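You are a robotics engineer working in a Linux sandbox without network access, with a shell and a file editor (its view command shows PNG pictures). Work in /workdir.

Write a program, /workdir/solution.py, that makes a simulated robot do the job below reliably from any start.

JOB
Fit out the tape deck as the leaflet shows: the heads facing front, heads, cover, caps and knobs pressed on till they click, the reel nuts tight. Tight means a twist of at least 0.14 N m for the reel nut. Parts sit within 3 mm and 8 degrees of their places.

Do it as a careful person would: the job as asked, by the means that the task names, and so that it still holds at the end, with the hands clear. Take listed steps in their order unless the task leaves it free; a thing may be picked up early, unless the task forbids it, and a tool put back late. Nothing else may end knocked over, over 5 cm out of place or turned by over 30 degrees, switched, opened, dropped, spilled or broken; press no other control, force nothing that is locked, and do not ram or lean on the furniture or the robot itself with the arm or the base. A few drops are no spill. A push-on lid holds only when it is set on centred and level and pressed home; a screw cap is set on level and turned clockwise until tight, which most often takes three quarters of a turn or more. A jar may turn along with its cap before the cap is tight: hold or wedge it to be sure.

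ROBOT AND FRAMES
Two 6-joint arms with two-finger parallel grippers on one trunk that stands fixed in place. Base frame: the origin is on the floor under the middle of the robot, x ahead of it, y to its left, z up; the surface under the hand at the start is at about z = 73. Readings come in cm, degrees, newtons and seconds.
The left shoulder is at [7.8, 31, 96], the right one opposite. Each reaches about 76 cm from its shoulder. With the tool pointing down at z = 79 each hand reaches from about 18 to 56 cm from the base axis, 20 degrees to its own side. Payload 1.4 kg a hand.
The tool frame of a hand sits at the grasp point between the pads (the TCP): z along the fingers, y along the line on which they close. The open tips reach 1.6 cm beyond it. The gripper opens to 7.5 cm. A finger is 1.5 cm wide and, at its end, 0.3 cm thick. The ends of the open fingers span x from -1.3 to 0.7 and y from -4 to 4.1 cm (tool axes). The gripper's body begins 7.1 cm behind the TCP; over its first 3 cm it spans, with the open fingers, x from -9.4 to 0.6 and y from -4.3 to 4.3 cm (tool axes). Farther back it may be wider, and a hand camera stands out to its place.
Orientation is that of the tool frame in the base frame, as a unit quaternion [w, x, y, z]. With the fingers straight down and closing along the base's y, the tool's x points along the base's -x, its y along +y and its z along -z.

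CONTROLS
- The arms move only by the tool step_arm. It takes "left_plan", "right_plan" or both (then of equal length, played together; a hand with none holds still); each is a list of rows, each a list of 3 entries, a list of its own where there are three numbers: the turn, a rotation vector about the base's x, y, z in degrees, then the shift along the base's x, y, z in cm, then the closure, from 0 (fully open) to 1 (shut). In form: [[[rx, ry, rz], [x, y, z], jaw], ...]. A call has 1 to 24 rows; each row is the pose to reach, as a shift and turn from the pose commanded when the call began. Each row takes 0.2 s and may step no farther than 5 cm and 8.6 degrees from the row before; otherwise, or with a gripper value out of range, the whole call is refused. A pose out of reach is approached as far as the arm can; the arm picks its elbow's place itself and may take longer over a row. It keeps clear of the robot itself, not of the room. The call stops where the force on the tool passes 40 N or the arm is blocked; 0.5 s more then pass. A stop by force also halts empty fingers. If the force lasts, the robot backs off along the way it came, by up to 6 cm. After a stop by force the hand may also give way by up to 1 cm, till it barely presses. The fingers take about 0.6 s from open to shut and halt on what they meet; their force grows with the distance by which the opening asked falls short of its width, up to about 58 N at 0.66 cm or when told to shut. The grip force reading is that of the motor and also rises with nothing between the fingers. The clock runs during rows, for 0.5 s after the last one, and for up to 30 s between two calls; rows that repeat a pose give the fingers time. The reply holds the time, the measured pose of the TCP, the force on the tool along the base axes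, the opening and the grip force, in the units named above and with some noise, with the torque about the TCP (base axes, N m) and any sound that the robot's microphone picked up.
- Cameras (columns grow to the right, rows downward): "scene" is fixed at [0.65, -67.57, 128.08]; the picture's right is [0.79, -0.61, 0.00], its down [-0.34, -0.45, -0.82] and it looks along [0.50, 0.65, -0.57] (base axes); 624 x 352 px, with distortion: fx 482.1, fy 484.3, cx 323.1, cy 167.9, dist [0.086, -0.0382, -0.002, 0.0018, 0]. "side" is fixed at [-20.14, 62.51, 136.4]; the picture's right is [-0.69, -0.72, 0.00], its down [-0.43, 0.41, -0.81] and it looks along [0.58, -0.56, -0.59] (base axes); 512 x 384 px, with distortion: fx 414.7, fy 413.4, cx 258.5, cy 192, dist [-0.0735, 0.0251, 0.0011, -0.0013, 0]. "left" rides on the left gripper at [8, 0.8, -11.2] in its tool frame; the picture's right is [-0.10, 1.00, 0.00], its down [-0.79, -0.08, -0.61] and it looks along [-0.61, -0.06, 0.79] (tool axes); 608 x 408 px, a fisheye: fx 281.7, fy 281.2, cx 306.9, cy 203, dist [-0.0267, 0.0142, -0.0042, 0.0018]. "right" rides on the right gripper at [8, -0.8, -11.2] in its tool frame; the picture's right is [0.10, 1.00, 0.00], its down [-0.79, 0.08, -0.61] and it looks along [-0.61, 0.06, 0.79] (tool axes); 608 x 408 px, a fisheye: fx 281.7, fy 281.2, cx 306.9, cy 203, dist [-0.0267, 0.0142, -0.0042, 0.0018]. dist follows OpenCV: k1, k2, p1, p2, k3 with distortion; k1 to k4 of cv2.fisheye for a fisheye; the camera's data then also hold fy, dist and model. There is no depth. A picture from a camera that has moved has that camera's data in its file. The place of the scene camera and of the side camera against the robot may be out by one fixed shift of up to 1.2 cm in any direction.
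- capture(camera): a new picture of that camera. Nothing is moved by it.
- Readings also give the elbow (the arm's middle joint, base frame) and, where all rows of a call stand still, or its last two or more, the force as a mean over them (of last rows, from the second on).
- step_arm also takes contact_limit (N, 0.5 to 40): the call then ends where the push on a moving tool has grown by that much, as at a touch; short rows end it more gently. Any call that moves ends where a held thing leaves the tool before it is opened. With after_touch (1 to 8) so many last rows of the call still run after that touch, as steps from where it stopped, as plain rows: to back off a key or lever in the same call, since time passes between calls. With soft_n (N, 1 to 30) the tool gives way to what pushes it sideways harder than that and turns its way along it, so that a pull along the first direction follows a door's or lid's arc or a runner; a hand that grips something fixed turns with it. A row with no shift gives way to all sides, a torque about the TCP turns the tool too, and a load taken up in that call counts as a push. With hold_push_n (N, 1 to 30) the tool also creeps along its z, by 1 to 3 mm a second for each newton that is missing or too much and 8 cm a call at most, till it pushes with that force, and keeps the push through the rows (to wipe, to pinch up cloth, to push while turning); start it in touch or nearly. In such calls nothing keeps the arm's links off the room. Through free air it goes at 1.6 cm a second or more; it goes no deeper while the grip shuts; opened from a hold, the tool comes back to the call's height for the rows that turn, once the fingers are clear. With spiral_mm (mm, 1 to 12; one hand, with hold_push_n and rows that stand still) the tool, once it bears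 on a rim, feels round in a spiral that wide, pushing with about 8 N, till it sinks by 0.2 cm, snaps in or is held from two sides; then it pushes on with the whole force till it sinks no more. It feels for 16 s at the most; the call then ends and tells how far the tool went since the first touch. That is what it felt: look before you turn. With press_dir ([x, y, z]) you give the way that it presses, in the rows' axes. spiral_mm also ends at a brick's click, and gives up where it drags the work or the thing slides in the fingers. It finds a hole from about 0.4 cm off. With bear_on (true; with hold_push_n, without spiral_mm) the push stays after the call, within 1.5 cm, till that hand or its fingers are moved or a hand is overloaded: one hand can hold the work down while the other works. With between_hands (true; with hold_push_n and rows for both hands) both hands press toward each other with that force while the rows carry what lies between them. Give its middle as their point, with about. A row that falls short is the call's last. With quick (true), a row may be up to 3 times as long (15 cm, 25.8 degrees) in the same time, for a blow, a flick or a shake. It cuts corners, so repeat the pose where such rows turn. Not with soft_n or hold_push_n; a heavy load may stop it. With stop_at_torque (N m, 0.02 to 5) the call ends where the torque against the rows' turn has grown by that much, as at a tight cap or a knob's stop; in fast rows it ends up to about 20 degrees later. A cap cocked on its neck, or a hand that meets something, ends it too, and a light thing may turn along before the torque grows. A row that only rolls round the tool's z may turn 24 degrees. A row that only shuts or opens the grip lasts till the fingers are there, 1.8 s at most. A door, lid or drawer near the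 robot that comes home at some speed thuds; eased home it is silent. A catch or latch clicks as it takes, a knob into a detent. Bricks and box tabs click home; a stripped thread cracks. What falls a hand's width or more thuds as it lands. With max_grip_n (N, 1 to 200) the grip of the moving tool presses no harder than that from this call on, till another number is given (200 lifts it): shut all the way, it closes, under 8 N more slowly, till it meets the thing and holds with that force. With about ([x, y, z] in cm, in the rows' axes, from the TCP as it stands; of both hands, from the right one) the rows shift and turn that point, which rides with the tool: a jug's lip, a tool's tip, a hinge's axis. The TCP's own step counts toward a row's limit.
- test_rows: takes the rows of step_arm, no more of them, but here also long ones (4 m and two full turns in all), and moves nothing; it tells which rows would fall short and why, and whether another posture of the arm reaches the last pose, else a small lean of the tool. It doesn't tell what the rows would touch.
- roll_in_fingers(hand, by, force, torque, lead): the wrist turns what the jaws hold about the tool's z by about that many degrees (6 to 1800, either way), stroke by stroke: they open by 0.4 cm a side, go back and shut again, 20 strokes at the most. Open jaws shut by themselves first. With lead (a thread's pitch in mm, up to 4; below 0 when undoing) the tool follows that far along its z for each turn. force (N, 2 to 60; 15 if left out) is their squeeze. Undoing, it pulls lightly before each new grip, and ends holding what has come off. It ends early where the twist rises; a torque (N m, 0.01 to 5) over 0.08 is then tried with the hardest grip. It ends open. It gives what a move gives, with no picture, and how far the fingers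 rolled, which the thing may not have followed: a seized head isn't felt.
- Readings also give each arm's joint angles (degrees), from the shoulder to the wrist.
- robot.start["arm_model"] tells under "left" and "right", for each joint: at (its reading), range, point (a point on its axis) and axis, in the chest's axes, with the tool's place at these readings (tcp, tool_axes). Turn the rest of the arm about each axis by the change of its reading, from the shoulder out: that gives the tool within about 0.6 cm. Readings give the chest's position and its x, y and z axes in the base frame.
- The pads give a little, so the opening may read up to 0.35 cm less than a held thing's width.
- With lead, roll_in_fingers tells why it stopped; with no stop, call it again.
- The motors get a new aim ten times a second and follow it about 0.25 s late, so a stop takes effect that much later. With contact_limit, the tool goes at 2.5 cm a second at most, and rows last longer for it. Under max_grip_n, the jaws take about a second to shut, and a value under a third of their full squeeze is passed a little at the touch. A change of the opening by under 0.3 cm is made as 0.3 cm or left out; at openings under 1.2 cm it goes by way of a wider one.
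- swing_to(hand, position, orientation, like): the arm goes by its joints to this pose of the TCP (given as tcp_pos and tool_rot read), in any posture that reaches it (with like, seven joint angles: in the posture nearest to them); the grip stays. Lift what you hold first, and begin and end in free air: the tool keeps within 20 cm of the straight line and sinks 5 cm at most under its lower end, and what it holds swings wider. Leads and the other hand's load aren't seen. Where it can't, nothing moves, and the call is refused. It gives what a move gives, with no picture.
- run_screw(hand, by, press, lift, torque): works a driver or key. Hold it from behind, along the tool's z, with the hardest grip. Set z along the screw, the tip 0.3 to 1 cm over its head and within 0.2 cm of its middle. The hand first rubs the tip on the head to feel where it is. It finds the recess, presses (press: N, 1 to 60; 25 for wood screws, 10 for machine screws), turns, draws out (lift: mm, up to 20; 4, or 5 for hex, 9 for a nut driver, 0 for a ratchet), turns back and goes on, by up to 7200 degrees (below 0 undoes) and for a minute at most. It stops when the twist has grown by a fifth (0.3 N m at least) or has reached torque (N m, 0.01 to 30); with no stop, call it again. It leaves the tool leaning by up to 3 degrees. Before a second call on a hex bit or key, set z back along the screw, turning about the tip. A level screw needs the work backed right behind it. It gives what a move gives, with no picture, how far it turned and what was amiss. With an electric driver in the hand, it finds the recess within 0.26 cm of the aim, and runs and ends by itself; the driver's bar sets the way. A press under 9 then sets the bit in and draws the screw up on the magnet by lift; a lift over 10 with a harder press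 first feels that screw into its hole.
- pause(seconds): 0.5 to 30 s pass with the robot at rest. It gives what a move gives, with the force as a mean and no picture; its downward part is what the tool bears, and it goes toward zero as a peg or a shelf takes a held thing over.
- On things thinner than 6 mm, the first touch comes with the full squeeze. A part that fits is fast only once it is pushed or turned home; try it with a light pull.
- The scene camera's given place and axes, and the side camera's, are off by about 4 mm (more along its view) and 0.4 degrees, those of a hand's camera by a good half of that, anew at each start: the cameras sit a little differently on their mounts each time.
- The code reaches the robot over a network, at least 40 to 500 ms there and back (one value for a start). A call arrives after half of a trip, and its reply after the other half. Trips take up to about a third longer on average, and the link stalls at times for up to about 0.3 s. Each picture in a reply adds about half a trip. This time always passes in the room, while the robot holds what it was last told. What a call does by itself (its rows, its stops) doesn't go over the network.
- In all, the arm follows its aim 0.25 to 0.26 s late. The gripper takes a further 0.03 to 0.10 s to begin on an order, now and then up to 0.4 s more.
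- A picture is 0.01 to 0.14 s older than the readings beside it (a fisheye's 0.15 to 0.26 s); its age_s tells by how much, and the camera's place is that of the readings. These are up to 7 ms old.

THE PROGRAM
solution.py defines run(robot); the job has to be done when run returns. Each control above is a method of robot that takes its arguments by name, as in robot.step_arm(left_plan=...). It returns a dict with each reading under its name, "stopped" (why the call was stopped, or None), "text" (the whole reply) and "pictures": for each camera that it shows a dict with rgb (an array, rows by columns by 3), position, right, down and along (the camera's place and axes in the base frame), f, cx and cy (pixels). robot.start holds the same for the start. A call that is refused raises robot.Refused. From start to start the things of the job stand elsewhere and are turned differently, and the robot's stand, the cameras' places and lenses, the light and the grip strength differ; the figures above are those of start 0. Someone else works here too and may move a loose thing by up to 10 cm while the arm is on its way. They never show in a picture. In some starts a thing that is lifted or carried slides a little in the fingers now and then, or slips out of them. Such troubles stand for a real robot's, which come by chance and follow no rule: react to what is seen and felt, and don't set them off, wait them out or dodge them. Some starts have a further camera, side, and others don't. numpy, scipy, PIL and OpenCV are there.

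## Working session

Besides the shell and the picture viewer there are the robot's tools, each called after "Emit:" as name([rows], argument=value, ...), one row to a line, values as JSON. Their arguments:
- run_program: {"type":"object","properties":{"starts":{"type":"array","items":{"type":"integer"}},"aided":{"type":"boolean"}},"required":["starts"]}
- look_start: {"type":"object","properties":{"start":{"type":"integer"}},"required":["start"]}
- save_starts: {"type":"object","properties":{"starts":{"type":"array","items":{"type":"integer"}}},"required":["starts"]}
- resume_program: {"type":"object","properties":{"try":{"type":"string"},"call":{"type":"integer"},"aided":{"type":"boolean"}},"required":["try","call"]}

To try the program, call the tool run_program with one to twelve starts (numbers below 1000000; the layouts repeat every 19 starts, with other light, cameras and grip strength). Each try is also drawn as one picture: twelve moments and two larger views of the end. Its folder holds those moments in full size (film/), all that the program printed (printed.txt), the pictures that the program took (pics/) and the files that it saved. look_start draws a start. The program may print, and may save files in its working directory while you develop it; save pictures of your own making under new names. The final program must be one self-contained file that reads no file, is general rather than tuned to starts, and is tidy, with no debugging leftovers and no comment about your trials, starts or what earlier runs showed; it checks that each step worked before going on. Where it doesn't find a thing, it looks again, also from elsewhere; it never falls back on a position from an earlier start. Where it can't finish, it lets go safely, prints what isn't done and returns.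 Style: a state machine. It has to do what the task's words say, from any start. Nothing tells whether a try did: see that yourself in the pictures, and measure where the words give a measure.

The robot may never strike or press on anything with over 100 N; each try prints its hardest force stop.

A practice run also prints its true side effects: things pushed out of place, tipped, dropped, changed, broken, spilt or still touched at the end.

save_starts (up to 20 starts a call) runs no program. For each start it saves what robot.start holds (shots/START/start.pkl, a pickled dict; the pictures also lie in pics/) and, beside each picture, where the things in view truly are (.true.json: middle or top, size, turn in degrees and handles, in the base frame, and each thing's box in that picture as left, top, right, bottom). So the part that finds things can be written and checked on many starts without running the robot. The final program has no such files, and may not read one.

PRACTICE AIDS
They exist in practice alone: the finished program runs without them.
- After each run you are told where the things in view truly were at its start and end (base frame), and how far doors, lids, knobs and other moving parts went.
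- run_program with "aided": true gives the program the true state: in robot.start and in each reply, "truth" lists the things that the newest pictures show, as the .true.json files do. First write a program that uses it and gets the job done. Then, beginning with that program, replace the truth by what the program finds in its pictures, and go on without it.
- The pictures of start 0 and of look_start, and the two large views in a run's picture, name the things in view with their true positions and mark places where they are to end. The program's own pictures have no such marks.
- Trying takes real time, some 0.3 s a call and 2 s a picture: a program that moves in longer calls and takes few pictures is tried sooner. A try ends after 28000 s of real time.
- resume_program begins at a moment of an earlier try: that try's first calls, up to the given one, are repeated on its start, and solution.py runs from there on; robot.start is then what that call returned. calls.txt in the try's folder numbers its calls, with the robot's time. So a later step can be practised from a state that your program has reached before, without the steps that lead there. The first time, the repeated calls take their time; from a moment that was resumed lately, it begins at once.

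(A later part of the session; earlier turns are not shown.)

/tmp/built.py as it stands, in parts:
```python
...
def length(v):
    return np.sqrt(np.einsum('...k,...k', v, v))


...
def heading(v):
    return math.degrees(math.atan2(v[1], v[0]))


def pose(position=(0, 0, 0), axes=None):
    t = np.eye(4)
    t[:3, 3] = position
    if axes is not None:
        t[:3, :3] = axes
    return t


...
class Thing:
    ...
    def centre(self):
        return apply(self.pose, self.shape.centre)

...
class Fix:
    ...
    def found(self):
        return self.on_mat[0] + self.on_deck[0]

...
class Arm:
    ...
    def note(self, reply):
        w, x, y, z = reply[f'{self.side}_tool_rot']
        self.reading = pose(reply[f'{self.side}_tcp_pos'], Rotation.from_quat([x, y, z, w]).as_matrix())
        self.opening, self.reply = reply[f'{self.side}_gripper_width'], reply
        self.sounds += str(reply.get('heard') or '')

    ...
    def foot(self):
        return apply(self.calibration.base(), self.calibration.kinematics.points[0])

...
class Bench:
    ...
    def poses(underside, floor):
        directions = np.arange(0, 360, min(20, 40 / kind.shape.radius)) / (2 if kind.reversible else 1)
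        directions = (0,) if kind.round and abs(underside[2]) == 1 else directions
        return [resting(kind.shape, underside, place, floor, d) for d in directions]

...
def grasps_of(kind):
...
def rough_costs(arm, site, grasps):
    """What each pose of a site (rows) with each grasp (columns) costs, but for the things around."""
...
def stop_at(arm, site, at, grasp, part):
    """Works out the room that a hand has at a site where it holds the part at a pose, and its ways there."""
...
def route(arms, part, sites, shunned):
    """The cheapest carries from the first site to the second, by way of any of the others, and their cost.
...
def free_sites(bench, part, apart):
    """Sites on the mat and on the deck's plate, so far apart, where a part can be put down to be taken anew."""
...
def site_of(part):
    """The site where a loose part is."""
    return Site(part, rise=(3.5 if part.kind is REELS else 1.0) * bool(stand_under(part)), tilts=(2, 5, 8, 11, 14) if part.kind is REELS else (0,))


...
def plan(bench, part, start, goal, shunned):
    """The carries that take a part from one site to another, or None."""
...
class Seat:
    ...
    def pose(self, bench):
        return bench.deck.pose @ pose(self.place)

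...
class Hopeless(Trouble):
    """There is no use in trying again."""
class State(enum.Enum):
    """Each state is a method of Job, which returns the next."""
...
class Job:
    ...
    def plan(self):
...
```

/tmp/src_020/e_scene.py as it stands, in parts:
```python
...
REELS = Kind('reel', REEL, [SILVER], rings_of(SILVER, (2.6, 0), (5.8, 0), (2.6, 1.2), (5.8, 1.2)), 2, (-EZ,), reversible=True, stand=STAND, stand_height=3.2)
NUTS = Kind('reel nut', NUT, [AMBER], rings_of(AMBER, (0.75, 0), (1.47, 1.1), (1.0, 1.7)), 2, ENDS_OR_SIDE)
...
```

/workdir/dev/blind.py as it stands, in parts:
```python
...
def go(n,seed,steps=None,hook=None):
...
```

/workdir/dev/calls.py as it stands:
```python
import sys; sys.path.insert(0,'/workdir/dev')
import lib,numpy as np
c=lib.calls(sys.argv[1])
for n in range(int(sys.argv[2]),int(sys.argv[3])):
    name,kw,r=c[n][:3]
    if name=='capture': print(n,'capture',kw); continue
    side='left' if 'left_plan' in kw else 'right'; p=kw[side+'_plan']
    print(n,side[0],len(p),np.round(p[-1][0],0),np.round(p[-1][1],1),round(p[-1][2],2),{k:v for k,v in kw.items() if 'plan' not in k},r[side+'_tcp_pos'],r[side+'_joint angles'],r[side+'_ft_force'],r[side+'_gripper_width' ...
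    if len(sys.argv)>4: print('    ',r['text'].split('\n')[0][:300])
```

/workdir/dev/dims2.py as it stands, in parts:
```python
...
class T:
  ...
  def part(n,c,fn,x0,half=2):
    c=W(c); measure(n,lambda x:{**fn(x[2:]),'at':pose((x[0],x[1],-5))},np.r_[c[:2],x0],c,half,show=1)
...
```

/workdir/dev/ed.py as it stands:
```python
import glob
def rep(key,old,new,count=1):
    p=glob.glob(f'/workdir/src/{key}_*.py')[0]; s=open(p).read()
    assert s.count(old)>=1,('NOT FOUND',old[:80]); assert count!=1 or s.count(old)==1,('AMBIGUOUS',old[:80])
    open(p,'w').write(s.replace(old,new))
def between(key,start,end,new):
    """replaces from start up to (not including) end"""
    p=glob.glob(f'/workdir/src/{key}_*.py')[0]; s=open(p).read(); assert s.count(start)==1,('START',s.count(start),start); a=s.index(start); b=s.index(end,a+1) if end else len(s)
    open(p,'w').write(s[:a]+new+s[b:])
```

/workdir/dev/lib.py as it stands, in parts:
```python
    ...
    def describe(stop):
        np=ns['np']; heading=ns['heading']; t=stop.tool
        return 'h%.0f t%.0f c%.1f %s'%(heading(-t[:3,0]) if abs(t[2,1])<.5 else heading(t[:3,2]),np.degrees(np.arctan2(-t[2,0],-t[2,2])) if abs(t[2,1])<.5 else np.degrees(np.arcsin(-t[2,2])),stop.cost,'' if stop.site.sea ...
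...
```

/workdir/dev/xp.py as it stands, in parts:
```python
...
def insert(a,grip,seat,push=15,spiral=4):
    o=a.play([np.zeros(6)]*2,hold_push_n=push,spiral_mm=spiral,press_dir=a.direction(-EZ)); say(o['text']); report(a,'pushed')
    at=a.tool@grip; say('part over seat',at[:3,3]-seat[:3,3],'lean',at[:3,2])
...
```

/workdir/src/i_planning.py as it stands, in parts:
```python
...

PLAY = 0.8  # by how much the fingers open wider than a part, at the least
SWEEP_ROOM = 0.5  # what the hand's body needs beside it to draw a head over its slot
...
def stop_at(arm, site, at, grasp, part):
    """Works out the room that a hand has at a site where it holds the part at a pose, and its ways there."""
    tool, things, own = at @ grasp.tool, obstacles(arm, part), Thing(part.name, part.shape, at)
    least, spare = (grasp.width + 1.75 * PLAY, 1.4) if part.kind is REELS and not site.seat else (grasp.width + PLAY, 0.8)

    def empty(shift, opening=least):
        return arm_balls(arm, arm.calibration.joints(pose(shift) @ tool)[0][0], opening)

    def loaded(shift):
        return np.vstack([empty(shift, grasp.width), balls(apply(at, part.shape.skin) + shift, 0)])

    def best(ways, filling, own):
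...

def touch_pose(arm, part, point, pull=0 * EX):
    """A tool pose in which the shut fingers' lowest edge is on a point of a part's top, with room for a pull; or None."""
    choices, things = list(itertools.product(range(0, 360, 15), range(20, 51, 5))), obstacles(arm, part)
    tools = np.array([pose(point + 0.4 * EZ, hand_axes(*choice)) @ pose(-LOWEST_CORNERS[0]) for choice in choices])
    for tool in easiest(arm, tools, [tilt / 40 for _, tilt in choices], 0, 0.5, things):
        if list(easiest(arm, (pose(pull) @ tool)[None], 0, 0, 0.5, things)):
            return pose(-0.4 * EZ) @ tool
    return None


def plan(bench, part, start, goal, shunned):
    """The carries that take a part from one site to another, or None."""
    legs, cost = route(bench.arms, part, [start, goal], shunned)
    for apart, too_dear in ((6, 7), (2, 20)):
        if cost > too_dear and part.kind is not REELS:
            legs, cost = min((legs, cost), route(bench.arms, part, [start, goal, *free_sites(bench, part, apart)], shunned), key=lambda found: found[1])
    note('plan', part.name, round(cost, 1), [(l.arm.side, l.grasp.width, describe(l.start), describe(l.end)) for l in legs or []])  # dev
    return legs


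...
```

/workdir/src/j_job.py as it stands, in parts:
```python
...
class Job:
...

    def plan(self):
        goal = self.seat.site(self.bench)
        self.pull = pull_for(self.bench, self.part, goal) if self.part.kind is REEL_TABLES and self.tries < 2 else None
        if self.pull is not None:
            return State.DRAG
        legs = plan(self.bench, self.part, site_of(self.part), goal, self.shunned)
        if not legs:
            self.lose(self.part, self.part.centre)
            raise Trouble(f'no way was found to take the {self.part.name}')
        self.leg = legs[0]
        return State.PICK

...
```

```bash
cd /workdir && grep -n "PICK full reel\|PLAN full reel" runs/022_start2045/log.txt | head -5; awk '/CHOOSE right reel table/{f=1} f' runs/022_start2045/log.txt | cut -c1-260 | head -70; cat src/b_shapes.py | sed -n 1,110p
```

```text
479: 399 == PLAN full reel t 554.90
481: 399 == PICK full reel t 554.90
499: 414 == PLAN full reel t 583.00
501: 414 == PICK full reel t 583.00
519: 430 == PLAN full reel t 613.50
 399 == CHOOSE right reel table t 554.90
 399 == PLAN full reel t 554.90
 399 plan reel 10.50 ((left 1.20 h148 t14 c0.8 [-35.   8.] h101 t4 c1.6 ))
 399 == PICK full reel t 554.90
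 400    swing left 3 True None [-.23 -.14 .08]
 401    look left True [120 122] [145 169] [-.01 -.02 .00]
 401    track [.03 -.00 .05] [.00 .00 .00] 1.43
 403    swing left 3 True None [.05 .15 .18]
 404    look left False [17 19] [0 0] [-.03 -.04 .03]
 407    down [.72 .00 -1.1] [24.6 -19.3 3.8] None
 409 !! TROUBLE Trouble('the fingers did not get hold of the reel')
 409 == RECOVER full reel t 574.00
 410 == FIND full reel t 574.80
 411    swing left 3 True None [-.12 -.12 .71]
 412    look left True [85 125] [141 155] [.19 -.38 -.06]
 413    swing left 1 True None [.22 -.02 -.42]
 414    look left True [132 185] [0 0] [.17 -.47 -.20]
 414    found ((reel [-35.6 8.1 3.8] 1.47 0))
 414    doubtful ()
 414    tape (([35.4 8.0 3.8] 0.02) ([-35.6 8.1 3.8] 0.17))
 414 == CHOOSE full reel t 583.00
 414 == PLAN full reel t 583.00
 414 plan reel 11.90 ((left 1.20 h150 t14 c0.8 [-36.   8.] h102 t4 c1.6 ))
 414 == PICK full reel t 583.00
 415    swing left 1 True None [-.22 .13 .10]
 416    look left True [112 117] [140 170] [.17 -.35 -.06]
 416    track [.02 .01 -.03] [.00 .00 .00] 1.42
 418    swing left 3 True None [.24 .03 -.07]
 419    look left False [20 20] [0 0] [-.01 -.00 .01]
 421    down [.32 -.41 .25] [11.9 -9.4 4.1] None
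 425 !! TROUBLE Trouble('the fingers did not get hold of the reel')
 425 == RECOVER full reel t 604.10
 426 == FIND full reel t 605.00
 427    swing left 3 True None [-.11 -.03 .25]
 428    look left True [84 127] [133 155] [.20 -.16 .02]
 429    swing left 1 True None [.23 -.13 -.16]
 430    look left True [132 187] [0 0] [.23 -.41 -.17]
 430    found ((reel [-35.6 8.1 3.8] 1.49 0))
 430    doubtful ()
 430    tape (([35.4 8.0 3.8] 0.03) ([-35.6 8.1 3.8] 0.17))
 430 == CHOOSE full reel t 613.50
 430 == PLAN full reel t 613.50
 430 plan reel 12.60 ((right 1.20 h130 t14 c0.8 [-36.   8.] h167 t2 c0.0 ))
 430 == PICK full reel t 613.50
 431    swing left 1 True None [-.19 .14 .18]
 432    look left True [112 117] [141 171] [.15 -.25 -.05]
 432    track [.03 .03 -.03] [.00 .00 .00] 1.40
 433    swing left 1 True None [.19 .18 -.05]
 436    swing right 3 True None [-.14 .11 -.11]
 437    look right False [25 25] [0 0] [.03 -.02 -.18]
 440    down [-.00 -.54 -1.0] [10.1 -7.6 3.3] None
 442 !! TROUBLE Trouble('the fingers did not get hold of the reel')
 442 == RECOVER full reel t 637.70
 443 == FIND full reel t 638.50
 445    swing right 2 True None [-.12 .37 -.06]
 446    swing left 1 True None [-.08 -.36 .14]
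 447    look left True [77 125] [139 153] [.08 -.09 .02]
 448    swing left 1 True None [.05 .06 -.31]
 449    look left True [136 186] [0 0] [.18 -.37 -.15]
 449    found ((reel [-35.5 8.1 3.8] 1.44 0))
 449    doubtful ()
 449    tape (([35.4 8.0 3.8] 0.02) ([-35.5 8.1 3.8] 0.17))
 449 == CHOOSE full reel t 651.50
 449 == PLAN full reel t 651.50
 449 plan reel 13.00 ((right 1.20 h150 t14 c0.6 [-35.   8.] h172 t4 c0.2 ))
 449 == PICK full reel t 651.50
 450    swing left 1 True None [-.14 .09 .20]
 451    look left True [111 116] [144 172] [.13 -.23 -.04]
 451    track [.01 -.04 -.03] [.00 .00 .00] 1.43
 452    swing left 1 True None [-.08 .10 -.21]


# ---------------------------------------------------------------------------------------------- shapes

class Solid:
    """A convex body, given by its corners."""

    def __init__(self, corners):
        self.corners = np.reshape(corners, (-1, 3)).astype(float)
        planes = np.unique(ConvexHull(self.corners).equations.round(5), axis=0)
        self.normals, self.offsets = planes[:, :3], planes[:, 3]


def segment(a, b, step):
    """Points along a straight edge, each with the edge's direction: an array of rows of six."""
    a, b = np.array(a, float), np.array(b, float)
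    count = max(1, int(round(length(b - a) / step)))
    points = a + np.outer((np.arange(count) + 0.5) / count, b - a)
    return np.c_[points, np.tile(unit(b - a), (count, 1))]


def circle(radius, z, step, x=0.0, y=0.0):
    a = np.linspace(0, 2 * np.pi, max(12, int(2 * np.pi * radius / step)), endpoint=False)
    return np.c_[x + radius * np.cos(a), y + radius * np.sin(a), z + 0 * a, -np.sin(a), np.cos(a), 0 * a]


def rectangle(x0, x1, y0, y1, z, step):
    corners = [(x0, y0, z), (x1, y0, z), (x1, y1, z), (x0, y1, z)]
    return np.vstack([segment(a, b, step) for a, b in zip(corners, corners[1:] + corners[:1])])


def placed(t, edges):
    """Edge points and their directions, carried along by a pose."""
    return np.c_[apply(t, edges[:, :3]), edges[:, 3:6] @ t[:3, :3].T, edges[:, 6:]]


def block(x0, x1, y0, y1, z0, z1):
    return Solid(grid((x0, x1), (y0, y1), (z0, z1)))


def drum(radius, z0, z1, x=0.0, y=0.0):
    return Solid([circle(radius, z, radius * 0.39, x, y)[:, :3] for z in (z0, z1)])


class Body:
    """A union of convex solids, with points spread over its skin."""

    def __init__(self, solids, skin):
        self.solids = solids
        corners = np.vstack([s.corners for s in solids])
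        self.skin = np.vstack([corners, skin])
        self.low, self.high = corners.min(0), corners.max(0)
        self.centre = (self.low + self.high) / 2
        self.radius = length(corners - self.centre).max()
        self.balls = np.array([np.r_[s.corners.mean(0), length(s.corners - s.corners.mean(0)).max()] for s in solids])

    def hides(self, eye, points, margin):
        """Whether the body, grown by a margin, stands between the eye and each point."""
        hidden, rays = np.zeros(len(points), bool), points - eye
        centres = self.balls[:, :3] - eye
        in_line = length(centres) ** 2 - (unit(rays) @ centres.T) ** 2 < (self.balls[:, 3] + margin) ** 2
        for k in np.nonzero(in_line.any(0))[0]:
            solid, near = self.solids[k], in_line[:, k]
            slope = solid.normals @ rays[near].T + 1e-9
            crossing = (margin - solid.normals @ eye - solid.offsets)[:, None] / slope
            hidden[near] |= np.where(slope < 0, crossing, 0).max(0) < np.where(slope > 0, crossing, 1).min(0).clip(max=1)
        return hidden


class Shape(Body):
    """A thing made of upright drums (radius, bottom, top[, x, y]) and blocks (ranges of x, y and z)."""

    def __init__(self, drums=(), blocks=(), rings=(), step=0.25):
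        self.drums = [(*d, 0.0, 0.0)[:5] for d in drums]
        self.blocks, self.step = np.reshape(blocks, (-1, 3, 2)), step
        edges = [circle(r, z, step, x, y) for r, z0, z1, x, y in self.drums for z in (z0, z1)]
        for x0, x1, y0, y1, z0, z1 in blocks:
            edges += [rectangle(x0, x1, y0, y1, z, step) for z in (z0, z1)]
            edges += [segment((x, y, z0), (x, y, z1), step) for x in (x0, x1) for y in (y0, y1)]
        waists = [circle(r, z, 0.5, x, y) for r, z0, z1, x, y in self.drums for z in spread(z0, z1, 0.6)[1:-1]]
        super().__init__([drum(*d) for d in self.drums] + [block(*b) for b in blocks], np.vstack(edges + waists)[::2, :3])
        self.edges = np.vstack(edges + [circle(r, z, step) for r, z in rings])

    def distances(self, points):
        """How far each point lies from the shape; below zero inside."""
        (x, y, z), nearest = points.T, np.inf
        beyond = [[np.hypot(x - a, y - b) - radius, np.maximum(z0 - z, z - z1)] for radius, z0, z1, a, b in self.drums]
        beyond += [np.maximum(ends[:, 0] - points, points - ends[:, 1]).T for ends in self.blocks]
        for gaps in map(np.array, beyond):
            nearest = np.minimum(nearest, length(gaps.clip(min=0).T) + gaps.max(0).clip(max=0))
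        return nearest

    def outline(self, eye):
        """The edges and flanks that show from an eye point (all in the shape's own frame)."""
        edges = [self.edges]
        for radius, z0, z1, x, y in self.drums:
            toward = np.array([eye[0] - x, eye[1] - y, 0.0])
            if length(toward) > 2 * radius:
                angle = math.degrees(math.acos(radius / length(toward)))
                for side in (-1, 1):
                    foot = (x, y, 0) + radius * turn(EZ, side * angle) @ unit(toward)
                    edges.append(segment(foot + z0 * EZ, foot + z1 * EZ, self.step))
        edges = np.vstack(edges)
        return edges[~self.hides(eye, edges[:, :3], -0.02)]
```

```bash
cd /workdir && grep -h "plan .*reel " runs/022_start*/log.txt | grep -v "table\|nut" | cut -c1-260; grep -n "REEL\b\|STAND\|FINGER" src/e_scene.py src/b_shapes.py | cut -c1-220
```

```text
 405 plan reel 6.20 ((left 1.20 h70 t8 c0.2 [-35.   8.] h25 t2 c0.3 ))
 433 plan reel 5.60 ((right 1.20 h135 t5 c0.2 [35.  8.] h165 t2 c0.3 ))
 423 plan reel 6.60 ((left 1.20 h116 t8 c0.5 [-35.   8.] h10 t2 c0.3 ))
 451 plan reel 6.10 ((right 1.20 h100 t7 c0.3 [35.  8.] h145 t2 c0.4 ))
 398 plan reel 5.70 ((left 1.20 h73 t5 c0.2 [-35.   8.] h35 t2 c0.4 ))
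 428 plan reel 5.40 ((right 1.20 h130 t5 c0.2 [35.  8.] h165 t2 c0.3 ))
 396 plan reel 7.10 ((left 1.20 h74 t11 c0.5 [-36.   8.] h15 t2 c0.3 ))
 423 plan reel 5.50 ((right 1.20 h115 t5 c0.2 [35.  8.] h155 t2 c0.3 ))
 370 plan reel 7.70 ((left 1.20 h74 t11 c0.1 [-36.   8.] h25 t2 c0.4 ))
 394 plan reel 5.70 ((right 1.20 h140 t5 c0.2 [35.  8.] h170 t2 c0.3 ))
 377 plan reel 8.00 ((left 1.20 h70 t8 c0.4 [-35.   8.] h1 t4 c0.5 ))
 404 plan reel 6.80 ((left 1.20 h75 t8 c0.5 [35.  8.] h21 t4 c0.3 ))
 428 plan reel 6.90 ((left 1.20 h74 t11 c0.4 [-36.   8.] h15 t2 c0.3 ))
 453 plan reel 5.80 ((right 1.20 h124 t5 c0.2 [35.  8.] h165 t2 c0.4 ))
 399 plan reel 10.50 ((left 1.20 h148 t14 c0.8 [-35.   8.] h101 t4 c1.6 ))
 414 plan reel 11.90 ((left 1.20 h150 t14 c0.8 [-36.   8.] h102 t4 c1.6 ))
 430 plan reel 12.60 ((right 1.20 h130 t14 c0.8 [-36.   8.] h167 t2 c0.0 ))
 449 plan reel 13.00 ((right 1.20 h150 t14 c0.6 [-35.   8.] h172 t4 c0.2 ))
 466 plan reel 13.80 ((left 1.20 h150 t14 c0.8 [-36.   8.] h102 t4 c1.6 ))
 481 plan reel 14.30 ((right 1.20 h130 t14 c0.8 [-35.   8.] h167 t2 c0.0 ))
 498 plan reel 14.70 ((right 1.20 h150 t14 c0.6 [-36.   8.] h172 t4 c0.2 ))
 516 plan reel 15.70 ((left 1.20 h150 t14 c0.8 [-36.   8.] h102 t4 c1.6 ))
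 531 plan reel 15.90 ((right 1.20 h150 t14 c0.6 [-35.   8.] h172 t4 c0.2 ))
 549 plan reel 16.50 ((right 1.20 h130 t14 c0.8 [-36.   8.] h166 t2 c0.0 ))
 490 plan reel 7.10 ((left 1.20 h70 t8 c0.7 [-36.   8.] h25 t2 c0.4 ))
 515 plan reel 5.50 ((right 1.20 h136 t5 c0.3 [35.  8.] h165 t2 c0.3 ))
 387 plan reel 6.70 ((left 1.20 h72 t8 c0.1 [-35.   8.] h25 t2 c0.5 ))
 413 plan reel 5.70 ((right 1.20 h135 t5 c0.3 [35.  8.] h165 t2 c0.3 ))
 369 plan reel 5.80 ((left 1.20 h81 t5 c0.3 [-36.   8.] h35 t2 c0.4 ))
 394 plan reel 5.40 ((right 1.20 h147 t2 c0.2 [35.  8.] h165 t2 c0.3 ))
 554 plan reel 5.40 ((left 1.20 h79 t5 c0.2 [-35.   8.] h25 t2 c0.3 ))
 582 plan reel 5.40 ((right 1.20 h107 t5 c0.3 [35.  8.] h155 t2 c0.3 ))
src/e_scene.py:29:STAND = Shape([(1.6, 0, 3.2), (0.3, 3.2, 4.1)], step=0.6)
src/e_scene.py:39:REEL = Shape([(6.3, 0, 0.1), (2.2, 0.1, 1.1), (6.3, 1.1, 1.2)], rings=[(2.16, 1.2), (0.42, 1.2)], step=0.6)
src/e_scene.py:110:REELS = Kind('reel', REEL, [SILVER], rings_of(SILVER, (2.6, 0), (5.8, 0), (2.6, 1.2), (5.8, 1.2)), 2, (-EZ,), reversible=True, stand=STAND, stand_height=3.2)
src/e_scene.py:172:FINGER = [(1.55, -0.45, 0.0, 0.3), (-1.2, -2.9, 0.08, 0.8), (-5.1, -6.4, 0.25, 2.45), (-7.1, -9.4, 0.25, 2.5)]
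src/e_scene.py:173:FINGER_NEAR = 0.7
src/e_scene.py:174:FINGER_EDGES = [((-1.19, -0.02, 0.7), (-4.14, 0.16, -2.6)), ((0.68, 2.44, -5.1), (0.66, 1.13, -1.9)),
src/e_scene.py:191:        return grid((far, FINGER_NEAR), side * (opening / 2 + np.array([inner, outer])), (z,))
src/e_scene.py:193:    solids = [Solid([section(side, *a), section(side, *b)]) for a, b in zip(FINGER, FINGER[1:]) for side in (-1, 1)]
src/e_scene.py:203:                      for ends in FINGER_EDGES for side in (-1, 1)])
```

```bash
cd /workdir && cat dev/blind.py; ls runs/022_start2045/ runs/022_start2045/film | head -40; python dev/calls.py runs/022_start2045 402 409 2>&1 | cut -c1-330 || true
```

```text
"""the whole job's motion logic on the fake robot, with the truth in place of pictures: blind.py seed layouts..."""
from fake import *
import runner,types,copy,traceback
def go(n,seed,steps=None,hook=None):
    os.makedirs(f'/workdir/runs/blind{n}',exist_ok=True); os.chdir(f'/workdir/runs/blind{n}'); log=open('log.txt','w'); notes=[]
    def note(*a):
        s=' '.join(map(runner.fmt,a))
        if 'TOUCH' in s and job.state.name in ('PRESS',): return
        notes.append(s); print(s,file=log,flush=True)
    G=Job.run.__globals__; G['note']=note
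    Fake.pic=lambda s,side:s.st['pictures'][side]
    f=Fake(n,note); rng=np.random.default_rng(seed*100+n)
    for a in f.b.arms: a.calibration.errors[:6]=rng.normal(0,1,6)*np.radians([1,1,1,1.5,1.2,3])*(seed>0)
    job=Job(f); b=job.bench; b.deck=copy.copy(f.b.deck); twin={}
    for a,t in zip(b.arms,f.b.arms): a.calibration=copy.deepcopy(t.calibration)
    def ident(self,views):
        if not twin:
            for p in f.b.parts: q=copy.copy(p); twin[q]=p; b.parts.append(q)
            job.full_reel=min(job.loose(REELS),key=lambda p:p.centre[0])
        for q,p in twin.items():
            if q not in b.parts: q.pose=p.pose; b.parts.append(q)
        b.unseen=[]
    Job.identify=lambda s,v:v and ident(s,v); Job.face=lambda *a:None; Job.confirm=lambda s,v:True; Job.fit_grip=lambda s,*a:s.grip_fits.append(.5); Job.sight_held=lambda s,resting=False:None
    Arm.picture=lambda s:types.SimpleNamespace(tool=s.tool,placed=True,eye=apply(s.tool,s.calibration.mount[:3,3])); Arm.look=lambda s,*a,**k:s.picture()
    def h(s,most):
        place=s.seat.pose(b)[:3,3]
        if not STEEP<slant_of(s.arm,s.arm.tool,place+s.part.shape.high[2]*EZ)<FLAT: s.view_of(place,18+s.part.shape.radius,(),40)
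        pass; s.part.pose=twin[s.part].pose; return s.part.pose[2,3]-s.seat.pose(b)[2,3]
    Job.height_over_seat=h
    for a in b.arms: a.move(a.calibration.base()@pose((27,38*a.hand_side,97),hand_axes(0,0))); a.parked=True
    job.state=State.FIND; t0=time.time()
    if steps:
        ident(job,1); keep=steps(job.steps)
        for st in job.steps[:job.steps.index(keep[0])]:
            for x in st:
                q=min(job.loose(x.kind),key=lambda p:length(p.centre-x.pose(b)[:3,3])); q.pose=twin[q].pose=x.pose(b); job.seated.append(q)
        job.steps=keep
    if hook: hook(job,G)
    print(n,end=' ',flush=True)
    try: job.run()
    except Exception: print(traceback.format_exc()[-400:])
    print('   robot %.0f real %.0f'%(f.t,time.time()-t0),*['\n   '+s[:170] for s in notes if 'TROUBLE' in s or 'TOUCH' in s and 'reel nut' not in s or 'watcher False' in s or 'out of reach' in s or s.startswith('plan') and (float(s.split('(')[0].split()[-1])>6.5)][:14],flush=True)
if __name__=='__main__':
    for n in sys.argv[3:]: go(int(n),int(sys.argv[2]),eval('lambda s:'+sys.argv[1]) if sys.argv[1]!='s' else None)
runs/022_start2045/:
calls.pkl
calls.txt
film
film.png
log.txt
pics
printed.txt
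solution.py
source.py
states.pkl

runs/022_start2045/film:
00_0s.png
01_34s.png
02_80s.png
03_125s.png
04_162s.png
05_224s.png
06_279s.png
07_391s.png
08_483s.png
09_667s.png
10_784s.png
11_888s.png
Traceback (most recent call last):
  File "/workdir/dev/calls.py", line 3, in <module>
    c=lib.calls(sys.argv[1])
  File "/workdir/dev/lib.py", line 34, in calls
    with open(f'/workdir/runs/{run}/calls.pkl','rb') as f:
         ~~~~^^^^^^^^^^^^^^^^^^^^^^^^^^^^^^^^^^^^^^^
FileNotFoundError: [Errno 2] No such file or directory: '/workdir/runs/runs/022_start2045/calls.pkl'
```

```bash
cd /workdir && cat dev/calls.py dev/pics.py; ls shots | head -30
```

```text
import sys; sys.path.insert(0,'/workdir/dev')
import lib,numpy as np
c=lib.calls(sys.argv[1])
for n in range(int(sys.argv[2]),int(sys.argv[3])):
    name,kw,r=c[n][:3]
    if name=='capture': print(n,'capture',kw); continue
    side='left' if 'left_plan' in kw else 'right'; p=kw[side+'_plan']
    print(n,side[0],len(p),np.round(p[-1][0],0),np.round(p[-1][1],1),round(p[-1][2],2),{k:v for k,v in kw.items() if 'plan' not in k},r[side+'_tcp_pos'],r[side+'_joint angles'],r[side+'_ft_force'],r[side+'_gripper_width'],r['stopped'],r.get('heard'),r['time'])
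    if len(sys.argv)>4: print('    ',r['text'].split('\n')[0][:300])
"""pics.py run calls... : montage of captures into v/a.png"""
import sys; sys.path.insert(0,'/workdir/dev')
import lib,numpy as np,cv2
c=lib.calls(sys.argv[1]); I=[]
for n in sys.argv[2:]:
    n=int(n); im=np.asarray(lib.unpack(c[n][2])['pictures'][c[n][1]['camera']]['rgb'])[...,::-1].copy(); cv2.putText(im,str(n),(5,25),0,.8,(255,255,255),2); I.append(im)
w=2 if len(I)<=4 else 3
while len(I)%w: I.append(0*I[0])
cv2.imwrite('/workdir/v/a.png',np.vstack([np.hstack(I[k:k+w]) for k in range(0,len(I),w)]))
0
1
10
11
12
13
14
15
16
17
18
2
3
4
5
6
7
8
9
```

```bash
cd /workdir && python dev/calls.py 022_start2045 402 410 2>&1 | cut -c1-330; python dev/calls.py 022_start2045 418 426 2>&1 | cut -c1-330; python dev/pics.py 022_start2045 401 404 412 437
```

```text
402 l 1 [0. 0. 0.] [0. 0. 0.] 0.65 {} [46.88, 37.9, 91.7] [-7.2, 41.9, 0.0, 61.6, 75.9, 90.4, -36.1] [0.0, -1.0, -0.8] 2.62 None None 564.4
403 l 15 [ 66. -38.  -1.] [-4.2 -7.  -9.4] 0.65 {} [42.79, 30.88, 82.49] [25.3, 43.2, 0.0, 121.4, -9.3, 164.9, -24.7] [0.6, -1.3, 1.8] 2.62 None None 568.3
404 capture {'camera': 'left'}
405 l 3 [0. 0. 0.] [ 0.7  1.4 -3.7] 0.65 {} [43.27, 31.92, 78.79] [23.6, 51.5, 0.0, 120.9, -22.4, 164.8, -31.1] [-9.5, -7.9, 5.2] 2.62 None None 570.1
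406 l 1 [-1. -1.  0.] [0.2 0.4 0. ] 0.65 {} [43.31, 32.07, 78.62] [23.3, 51.4, 0.0, 121.3, -23.5, 164.1, -31.7] [-9.4, -14.5, 0.1] 2.62 None None 570.9
407 l 2 [-0. -1.  0.] [0.9 1.4 0.2] 0.65 {} [44.17, 32.8, 77.76] [21.3, 51.6, 0.0, 122.2, -28.6, 159.3, -36.5] [-19.0, -24.7, 4.2] 2.66 None None 571.9
408 l 1 [0. 0. 0.] [0. 0. 0.] 0.65 {} [44.17, 32.8, 77.75] [21.3, 51.6, 0.0, 122.2, -28.6, 159.3, -36.5] [-18.9, -23.4, 4.2] 2.66 None None 572.6
409 l 4 [ 0.  0. -0.] [-1.5 -2.6  3.5] 0.65 {} [42.98, 31.56, 82.05] [24.2, 43.9, 0.0, 121.7, -12.0, 164.5, -25.6] [2.3, -2.3, -2.7] 2.62 None None 574.0
418 l 18 [ 67. -37.  -1.] [ -4.3  -7.1 -12. ] 0.65 {} [43.0, 30.66, 79.68] [25.3, 49.8, 0.0, 116.2, -4.5, 165.5, -18.2] [0.4, -0.3, 2.7] 2.62 None None 598.4
419 capture {'camera': 'left'}
420 l 1 [ 0. -0.  0.] [ 0.7  1.7 -0.5] 0.65 {} [43.64, 32.45, 79.28] [22.4, 51.2, 0.0, 118.6, -17.6, 165.6, -28.2] [-1.7, -1.0, 3.2] 2.62 None None 599.6
421 l 2 [-1.  0. -0.] [ 0.8  1.1 -0.6] 0.65 {} [43.98, 33.18, 78.95] [21.2, 52.4, 0.0, 119.6, -24.6, 165.1, -34.5] [-9.2, -12.0, 4.3] 2.62 None None 600.6
422 l 1 [-1. -1.  0.] [ 0.4  0.3 -0.2] 0.65 {} [43.97, 33.57, 78.19] [20.5, 52.7, 0.0, 119.4, -23.4, 163.1, -33.9] [-13.5, -14.5, 0.7] 2.69 None None 601.6
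423 l 1 [-0. -2.  0.] [ 0.4 -0.1  0.5] 0.65 {} [44.07, 33.57, 78.12] [20.4, 52.6, 0.0, 119.6, -24.2, 162.7, -33.5] [-16.5, -13.9, -2.5] 2.69 None None 602.4
424 l 1 [0. 0. 0.] [0. 0. 0.] 0.65 {} [44.09, 33.56, 78.09] [20.4, 52.6, 0.0, 119.6, -24.3, 162.6, -33.5] [-13.4, -13.5, -3.2] 2.69 None None 603.1
425 l 2 [ 0.  0. -0.] [-1.4 -2.6  1. ] 0.65 {} [43.77, 31.29, 79.83] [23.9, 49.3, 0.0, 117.7, -12.1, 164.8, -22.5] [2.8, -0.8, -3.1] 2.62 None None 604.1
```

View /workdir/v/a.png

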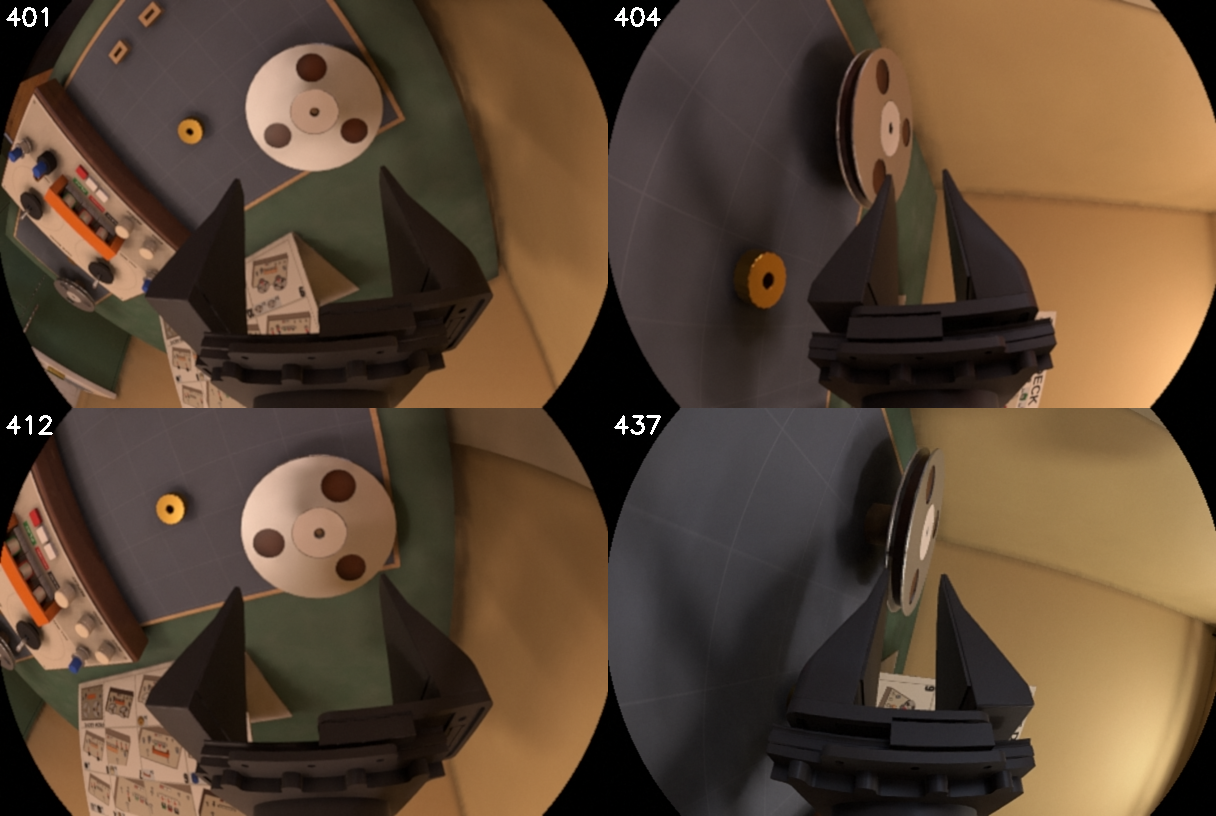

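```bash
cd /workdir && cat > /tmp/d2.py <<'E'
import sys; sys.path.insert(0,'/workdir/dev')
from blind import *
L=int(sys.argv[1])
def hook(job,G):
    def plan_(s):
        site=site_of(s.part); gr=grasps_of(REELS)
        print([ (p.name,p.centre.round(1)) for p in s.bench.parts if p not in s.seated], s.bench.deck.pose[:2,3].round(1))
        for arm in s.bench.arms:
            print(arm.side,arm.foot.round(1))
            c=rough_costs(arm,site,gr)
            rows={}
            for v,g in zip(*np.nonzero(np.isfinite(c))):
                t=site.poses[v]@gr[g].tool; h=round(heading(t[:3,2])/5)*5; tilt=round(np.degrees(np.arcsin(-t[2,2])))
                if h%10: continue
                st=stop_at(arm,site,site.poses[v],gr[g],s.part)
                rows.setdefault((g,h),[]).append(f't{tilt}:{c[v,g]:.1f}+{st.cost:.1f}/{st.opening:.1f}')
            for k in sorted(rows): print('  ',k,*rows[k])
        raise Hopeless('x')
    Job.plan=plan_
go(L,0,lambda s:s[7:],hook)
E
cd dev && python /tmp/d2.py 12 2>&1 | cut -c1-200
```

```text
12 [('reel', array([-35.5,   8. ,   3.8])), ('stand', array([-35.5,   8. ,   2. ])), ('reel', array([35.4,  8. ,  3.8])), ('stand', array([35.4,  8. ,  2. ])), ('reel nut', array([22.8,  2.5,  0.8])),
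left [-27.2 -32.7  18.3]
   (np.int64(0), 30) t11:2.5+inf/0.0 t14:3.1+inf/0.0
   (np.int64(0), 40) t5:2.2+inf/0.0 t8:2.0+inf/0.0 t11:2.3+inf/0.0 t14:3.1+inf/0.0
   (np.int64(0), 50) t2:1.5+inf/0.0 t5:1.5+inf/0.0 t8:1.7+inf/0.0 t11:2.3+inf/0.0 t14:3.1+inf/0.0
   (np.int64(0), 60) t8:2.0+inf/0.0 t11:2.7+inf/0.0 t14:3.6+inf/0.0
   (np.int64(1), 130) t11:4.5+inf/0.0 t14:4.7+1.1/2.6
   (np.int64(1), 140) t5:3.2+inf/0.0 t8:2.0+inf/0.0 t11:2.7+inf/0.0 t14:3.5+0.9/2.6
   (np.int64(1), 150) t2:1.8+inf/0.0 t5:1.7+inf/0.0 t8:1.8+inf/0.0 t11:2.3+inf/0.0 t14:3.1+1.2/2.6
   (np.int64(1), 160) t5:1.9+inf/0.0 t8:2.0+inf/0.0 t11:2.3+inf/0.0 t14:3.1+inf/0.0
   (np.int64(1), 170) t14:3.3+inf/0.0
right [ 32.4 -33.5  18.6]
   (np.int64(0), 150) t5:5.4+inf/0.0 t8:5.2+inf/0.0 t11:5.3+inf/0.0 t14:6.1+1.1/3.3
   (np.int64(0), 160) t2:5.7+inf/0.0 t5:4.9+inf/0.0 t8:4.4+inf/0.0 t11:4.8+inf/0.0 t14:5.7+inf/4.0
   (np.int64(0), 170) t8:6.6+inf/0.0 t11:6.8+inf/0.0 t14:7.6+inf/4.0
   (np.int64(1), 120) t14:8.4+0.7/2.6
   (np.int64(1), 130) t2:5.9+inf/0.0 t5:5.1+inf/0.0 t8:4.6+inf/0.0 t11:5.0+inf/0.0 t14:5.8+2.2/3.3
   (np.int64(1), 140) t5:5.1+inf/0.0 t8:4.7+inf/0.0 t11:5.0+inf/0.0 t14:5.8+inf/4.0
Not done: full reel, empty reel, left reel nut, right reel nut. The last trouble: x.
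   robot 2 real 1 
   !! TROUBLE Hopeless('x')
```

```bash
cd /workdir && sed -i 's/site=site_of(s.part); gr/s.bench.parts=[p for p in s.bench.parts if p.kind is not NUTS or len(sys.argv)<3 or print(p.centre)]; site=site_of(s.part); gr/' /tmp/d2.py && cd dev && python /tmp/d2.py 12 x 2>&1 | cut -c1-200; python /tmp/d2.py 8 2>&1 | cut -c1-200 | head -14
```

```text
12 [22.77  2.5   0.85]
[-22.76   2.5    0.85]
[('reel', array([-35.5,   8. ,   3.8])), ('stand', array([-35.5,   8. ,   2. ])), ('reel', array([35.4,  8. ,  3.8])), ('stand', array([35.4,  8. ,  2. ])), ('stand', array([-28. , -10.7,   0.5])), ('
left [-27.2 -32.7  18.3]
   (np.int64(0), 30) t11:2.5+inf/0.0 t14:3.1+inf/0.0
   (np.int64(0), 40) t5:2.2+inf/0.0 t8:2.0+inf/0.0 t11:2.3+inf/0.0 t14:3.1+inf/0.0
   (np.int64(0), 50) t2:1.5+inf/0.0 t5:1.5+inf/0.0 t8:1.7+inf/0.0 t11:2.3+inf/0.0 t14:3.1+inf/0.0
   (np.int64(0), 60) t8:2.0+inf/0.0 t11:2.7+inf/0.0 t14:3.6+inf/0.0
   (np.int64(1), 130) t11:4.5+0.3/4.0 t14:4.7+0.7/4.0
   (np.int64(1), 140) t5:3.2+inf/4.0 t8:2.0+4.9/4.0 t11:2.7+0.3/4.0 t14:3.5+0.0/4.0
   (np.int64(1), 150) t2:1.8+inf/0.0 t5:1.7+inf/0.0 t8:1.8+inf/4.0 t11:2.3+inf/4.0 t14:3.1+0.7/4.0
   (np.int64(1), 160) t5:1.9+inf/0.0 t8:2.0+inf/0.0 t11:2.3+inf/0.0 t14:3.1+inf/0.0
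   (np.int64(1), 170) t14:3.3+inf/0.0
right [ 32.4 -33.5  18.6]
   (np.int64(0), 150) t5:5.4+inf/0.0 t8:5.2+inf/0.0 t11:5.3+inf/0.0 t14:6.1+0.8/4.0
   (np.int64(0), 160) t2:5.7+inf/0.0 t5:4.9+inf/0.0 t8:4.4+inf/0.0 t11:4.8+inf/0.0 t14:5.7+inf/4.0
   (np.int64(0), 170) t8:6.6+inf/0.0 t11:6.8+inf/0.0 t14:7.6+inf/4.0
   (np.int64(1), 120) t14:8.4+0.0/4.0
   (np.int64(1), 130) t2:5.9+inf/0.0 t5:5.1+inf/0.0 t8:4.6+inf/0.0 t11:5.0+inf/0.0 t14:5.8+2.0/4.0
   (np.int64(1), 140) t5:5.1+inf/0.0 t8:4.7+inf/0.0 t11:5.0+inf/0.0 t14:5.8+inf/4.0
Not done: full reel, empty reel, left reel nut, right reel nut. The last trouble: x.
   robot 2 real 1 
   !! TROUBLE Hopeless('x')
8 [('reel', array([-35.5,   8. ,   3.8])), ('stand', array([-35.5,   8. ,   2. ])), ('reel', array([35.4,  8. ,  3.8])), ('stand', array([35.4,  8. ,  2. ])), ('reel nut', array([22.7,  2.5,  0.8])), 
left [-21.9 -32.8  18. ]
   (np.int64(0), 40) t8:1.8+inf/0.0 t11:2.3+inf/0.0 t14:3.1+inf/0.0
   (np.int64(0), 50) t5:1.9+inf/0.0 t8:2.0+inf/0.0 t11:2.3+inf/0.0 t14:3.1+inf/0.0
   (np.int64(0), 60) t5:1.3+inf/0.0 t8:1.7+inf/0.0 t11:2.3+inf/0.0 t14:3.2+inf/0.0
   (np.int64(0), 70) t8:2.1+0.1/4.0 t11:2.7+0.1/4.0 t14:3.6+0.1/4.0
   (np.int64(1), 140) t11:2.8+4.5/4.0 t14:3.7+0.7/3.3
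   (np.int64(1), 150) t5:1.5+inf/0.0 t8:1.8+inf/0.0 t11:2.4+5.1/4.0 t14:3.3+0.3/4.0
   (np.int64(1), 160) t2:2.4+inf/0.0 t5:1.8+inf/0.0 t8:1.9+inf/0.0 t11:2.3+inf/0.0 t14:3.1+0.3/4.0
   (np.int64(1), 170) t5:1.9+inf/0.0 t8:2.0+inf/0.0 t11:2.3+inf/0.0 t14:3.1+inf/0.0
right [ 37.5 -34.3  18.5]
Not done: full reel, empty reel, left reel nut, right reel nut. The last trouble: x.
   robot 3 real 0 
   !! TROUBLE Hopeless('x')
```

```bash
cd /workdir && cat > /tmp/e1.py <<'E'
import sys; sys.path.insert(0,'/workdir/dev')
from ed import *
rep('i',"(grasp.width + 1.75 * PLAY, 1.4) if part.kind is REELS","(grasp.width + REEL_PLAY, 0.7) if part.kind is REELS")
rep('i',"PLAY = 0.8  # by how much the fingers open wider than a part, at the least","PLAY, REEL_PLAY = 0.8, 2.1  # by how much the fingers open wider than a part, at the least")
rep('i','''def touch_pose(arm''','''def clearing_for(bench, reel, goal):
    """The carries that best take a nut out of the way of the hand that is to take a reel; None if no nut is in its way."""
    nut = min((p for p in bench.parts if p.kind is NUTS), key=lambda p: length(p.centre - reel.centre), default=None)

    def cost_with_nut(at):
        before, nut.pose = nut.pose, at
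        cost = route(bench.arms, reel, [site_of(reel), goal], [])[1]
        nut.pose = before
        return cost

    good_enough = nut and cost_with_nut(pose(-50 * EZ)) + 1.5
    if nut is None or cost_with_nut(nut.pose) <= good_enough:
        return None
    sites = [site for site in free_sites(bench, nut, 6) if site.floor < 1 and cost_with_nut(site.part.pose) < good_enough - 1]
    return min([(None, np.inf)] + [route(bench.arms, nut, [site_of(nut), site], []) for site in sites], key=second)[0]


def touch_pose(arm''')
rep('i',"key=lambda found: found[1])","key=second)")
rep('j','''    def plan(self):
        goal = self.seat.site(self.bench)
''','''    def plan(self):
        """Works out how to take the part to its seat, or what has to be shifted first."""
        if self.part.kind is not self.seat.kind:
            return State.CHOOSE
        goal = self.seat.site(self.bench)
''')
rep('j','''        legs = plan(self.bench, self.part, site_of(self.part), goal, self.shunned)
        if not legs:
''','''        legs = clearing_for(self.bench, self.part, goal) if self.part.kind is REELS and self.setbacks < 4 else None
        note('   clearing', [(l.arm.side, describe(l.start), describe(l.end)) for l in legs or []])  # dev
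        legs = legs or plan(self.bench, self.part, site_of(self.part), goal, self.shunned)
        if not legs:
''')
rep('j','''        self.leg = legs[0]
''','''        self.leg, self.part = legs[0], legs[0].start.site.part
''')
E
python /tmp/e1.py; grep -n "first = \|^first\|def first" src/*.py; grep -n "class Thing" -A28 src/e_scene.py | head -50
```

```text
src/a_geometry.py:22:first, inverse = operator.itemgetter(0), np.linalg.inv
119:class Thing:
120-    name: str
121-    shape: Body
122-    pose: np.ndarray
123-    kind: Kind = None
124-    sight: float = 0.0
125-
126-    @property
127-    def centre(self):
128-        return apply(self.pose, self.shape.centre)
129-
130-    def hides(self, eye, points, margin):
131-        back = inverse(self.pose)
132-        return self.shape.hides(apply(back, eye), apply(back, points), margin)
133-
134-    def distances(self, points):
135-        return self.shape.distances(apply(inverse(self.pose), points))
136-
137-
138-def marked(edges, mix, thin=False):
139-    """Edges with what View.match needs to tell them from others."""
140-    return np.c_[edges, np.tile([*mix, thin], (len(edges), 1))]
141-
142-
143-def mat_marks():
144-    (x, y), (outer_x, outer_y), bright = MAT_INNER, MAT_OUTER, np.ones(3) / 3
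145-    lines = [segment((4.928 * k, -14, 0), (4.928 * k, 14, 0), 1.5) for k in range(-8, 9)]
146-    lines += [segment((-42, 4.812 * k, 0), (42, 4.812 * k, 0), 1.5) for k in range(-2, 3)]
147-    return (marked(rectangle(-x, x, -y, y, 0, 0.7), (-0.8, -0.2, 0.3)),
```

```bash
cd /workdir && cat > /tmp/e1.py <<'E'
import sys; sys.path.insert(0,'/workdir/dev')
from ed import *
rep('a',"first, inverse = operator.itemgetter(0), np.linalg.inv","first, second, inverse = operator.itemgetter(0), operator.itemgetter(1), np.linalg.inv")
rep('i','''    good_enough = nut and cost_with_nut(pose(-50 * EZ)) + 1.5
    if nut is None or cost_with_nut(nut.pose) <= good_enough:
        return None
    sites = [site for site in free_sites(bench, nut, 6) if site.floor < 1 and cost_with_nut(site.part.pose) < good_enough - 1]
''','''    without = np.inf if nut is None else cost_with_nut(pose(-50 * EZ))
    if without == np.inf or cost_with_nut(nut.pose) < without + 1.5:
        return None
    sites = [site for site in free_sites(bench, nut, 6) if site.floor < 1 and cost_with_nut(site.part.pose) < without + 0.5]
''')
E
python /tmp/e1.py; cd dev; time python blind.py "s[7:]" 1 12; grep "plan\|clearing\|==" ../runs/blind12/log.txt | cut -c1-200
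```

```text
12 The tape deck is fitted out.
   robot 474 real 38 
   plan reel 11.10 ((left 1.20 h152 t14 c1.0 [-35.   8.] h101 t4 c2.1 )) 
   FAKE TOUCH left reel -0.15 
   FAKE TOUCH left reel -0.40 
   plan reel 8.40 ((right 1.20 h130 t5 c0.2 [35.  8.] h-179 t4 c0.5 ))
== FIND None t 2.60
== CHOOSE None t 2.60
== PLAN full reel t 2.60
   clearing ()
plan reel 11.10 ((left 1.20 h152 t14 c1.0 [-35.   8.] h101 t4 c2.1 ))
== PICK full reel t 2.60
== ENTER full reel t 14.60
== PRESS full reel t 25.20
== RELEASE full reel t 26.20
== CHECK full reel t 32.40
== CHOOSE full reel t 36.20
== PLAN empty reel t 36.20
   clearing ()
plan reel 8.40 ((right 1.20 h130 t5 c0.2 [35.  8.] h-179 t4 c0.5 ))
== PICK empty reel t 36.20
== ENTER empty reel t 52.80
== PRESS empty reel t 63.20
== RELEASE empty reel t 64.40
== CHECK empty reel t 70.20
== CHOOSE empty reel t 74.00
== PLAN left reel nut t 74.00
   clearing ()
plan reel nut 2.90 ((right 2.94 h120 t20 c0.0 [23.  3.] h116 t20 c0.3 ))
== PICK left reel nut t 74.00
== ENTER left reel nut t 81.60
== PRESS left reel nut t 87.00
== RELEASE left reel nut t 88.00
== CHECK left reel nut t 90.20
== TIGHTEN left reel nut t 90.20
== CHECK left reel nut t 188.40
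== TIGHTEN left reel nut t 188.40
== CHECK left reel nut t 261.20
== CHOOSE left reel nut t 261.20
== PLAN right reel nut t 261.20
   clearing ()
plan reel nut 2.70 ((left 2.94 h90 t10 c0.0 [-23.   3.] h41 t10 c0.2 ))
== PICK right reel nut t 261.20
== ENTER right reel nut t 272.00
== PRESS right reel nut t 278.20
== RELEASE right reel nut t 279.20
== CHECK right reel nut t 281.40
== TIGHTEN right reel nut t 281.40
== CHECK right reel nut t 390.00
== TIGHTEN right reel nut t 390.00
== CHECK right reel nut t 470.60
== CHOOSE right reel nut t 470.60
== FINISH right reel nut t 470.60
real	0m38.939s
user	0m38.808s
sys	0m0.092s
```

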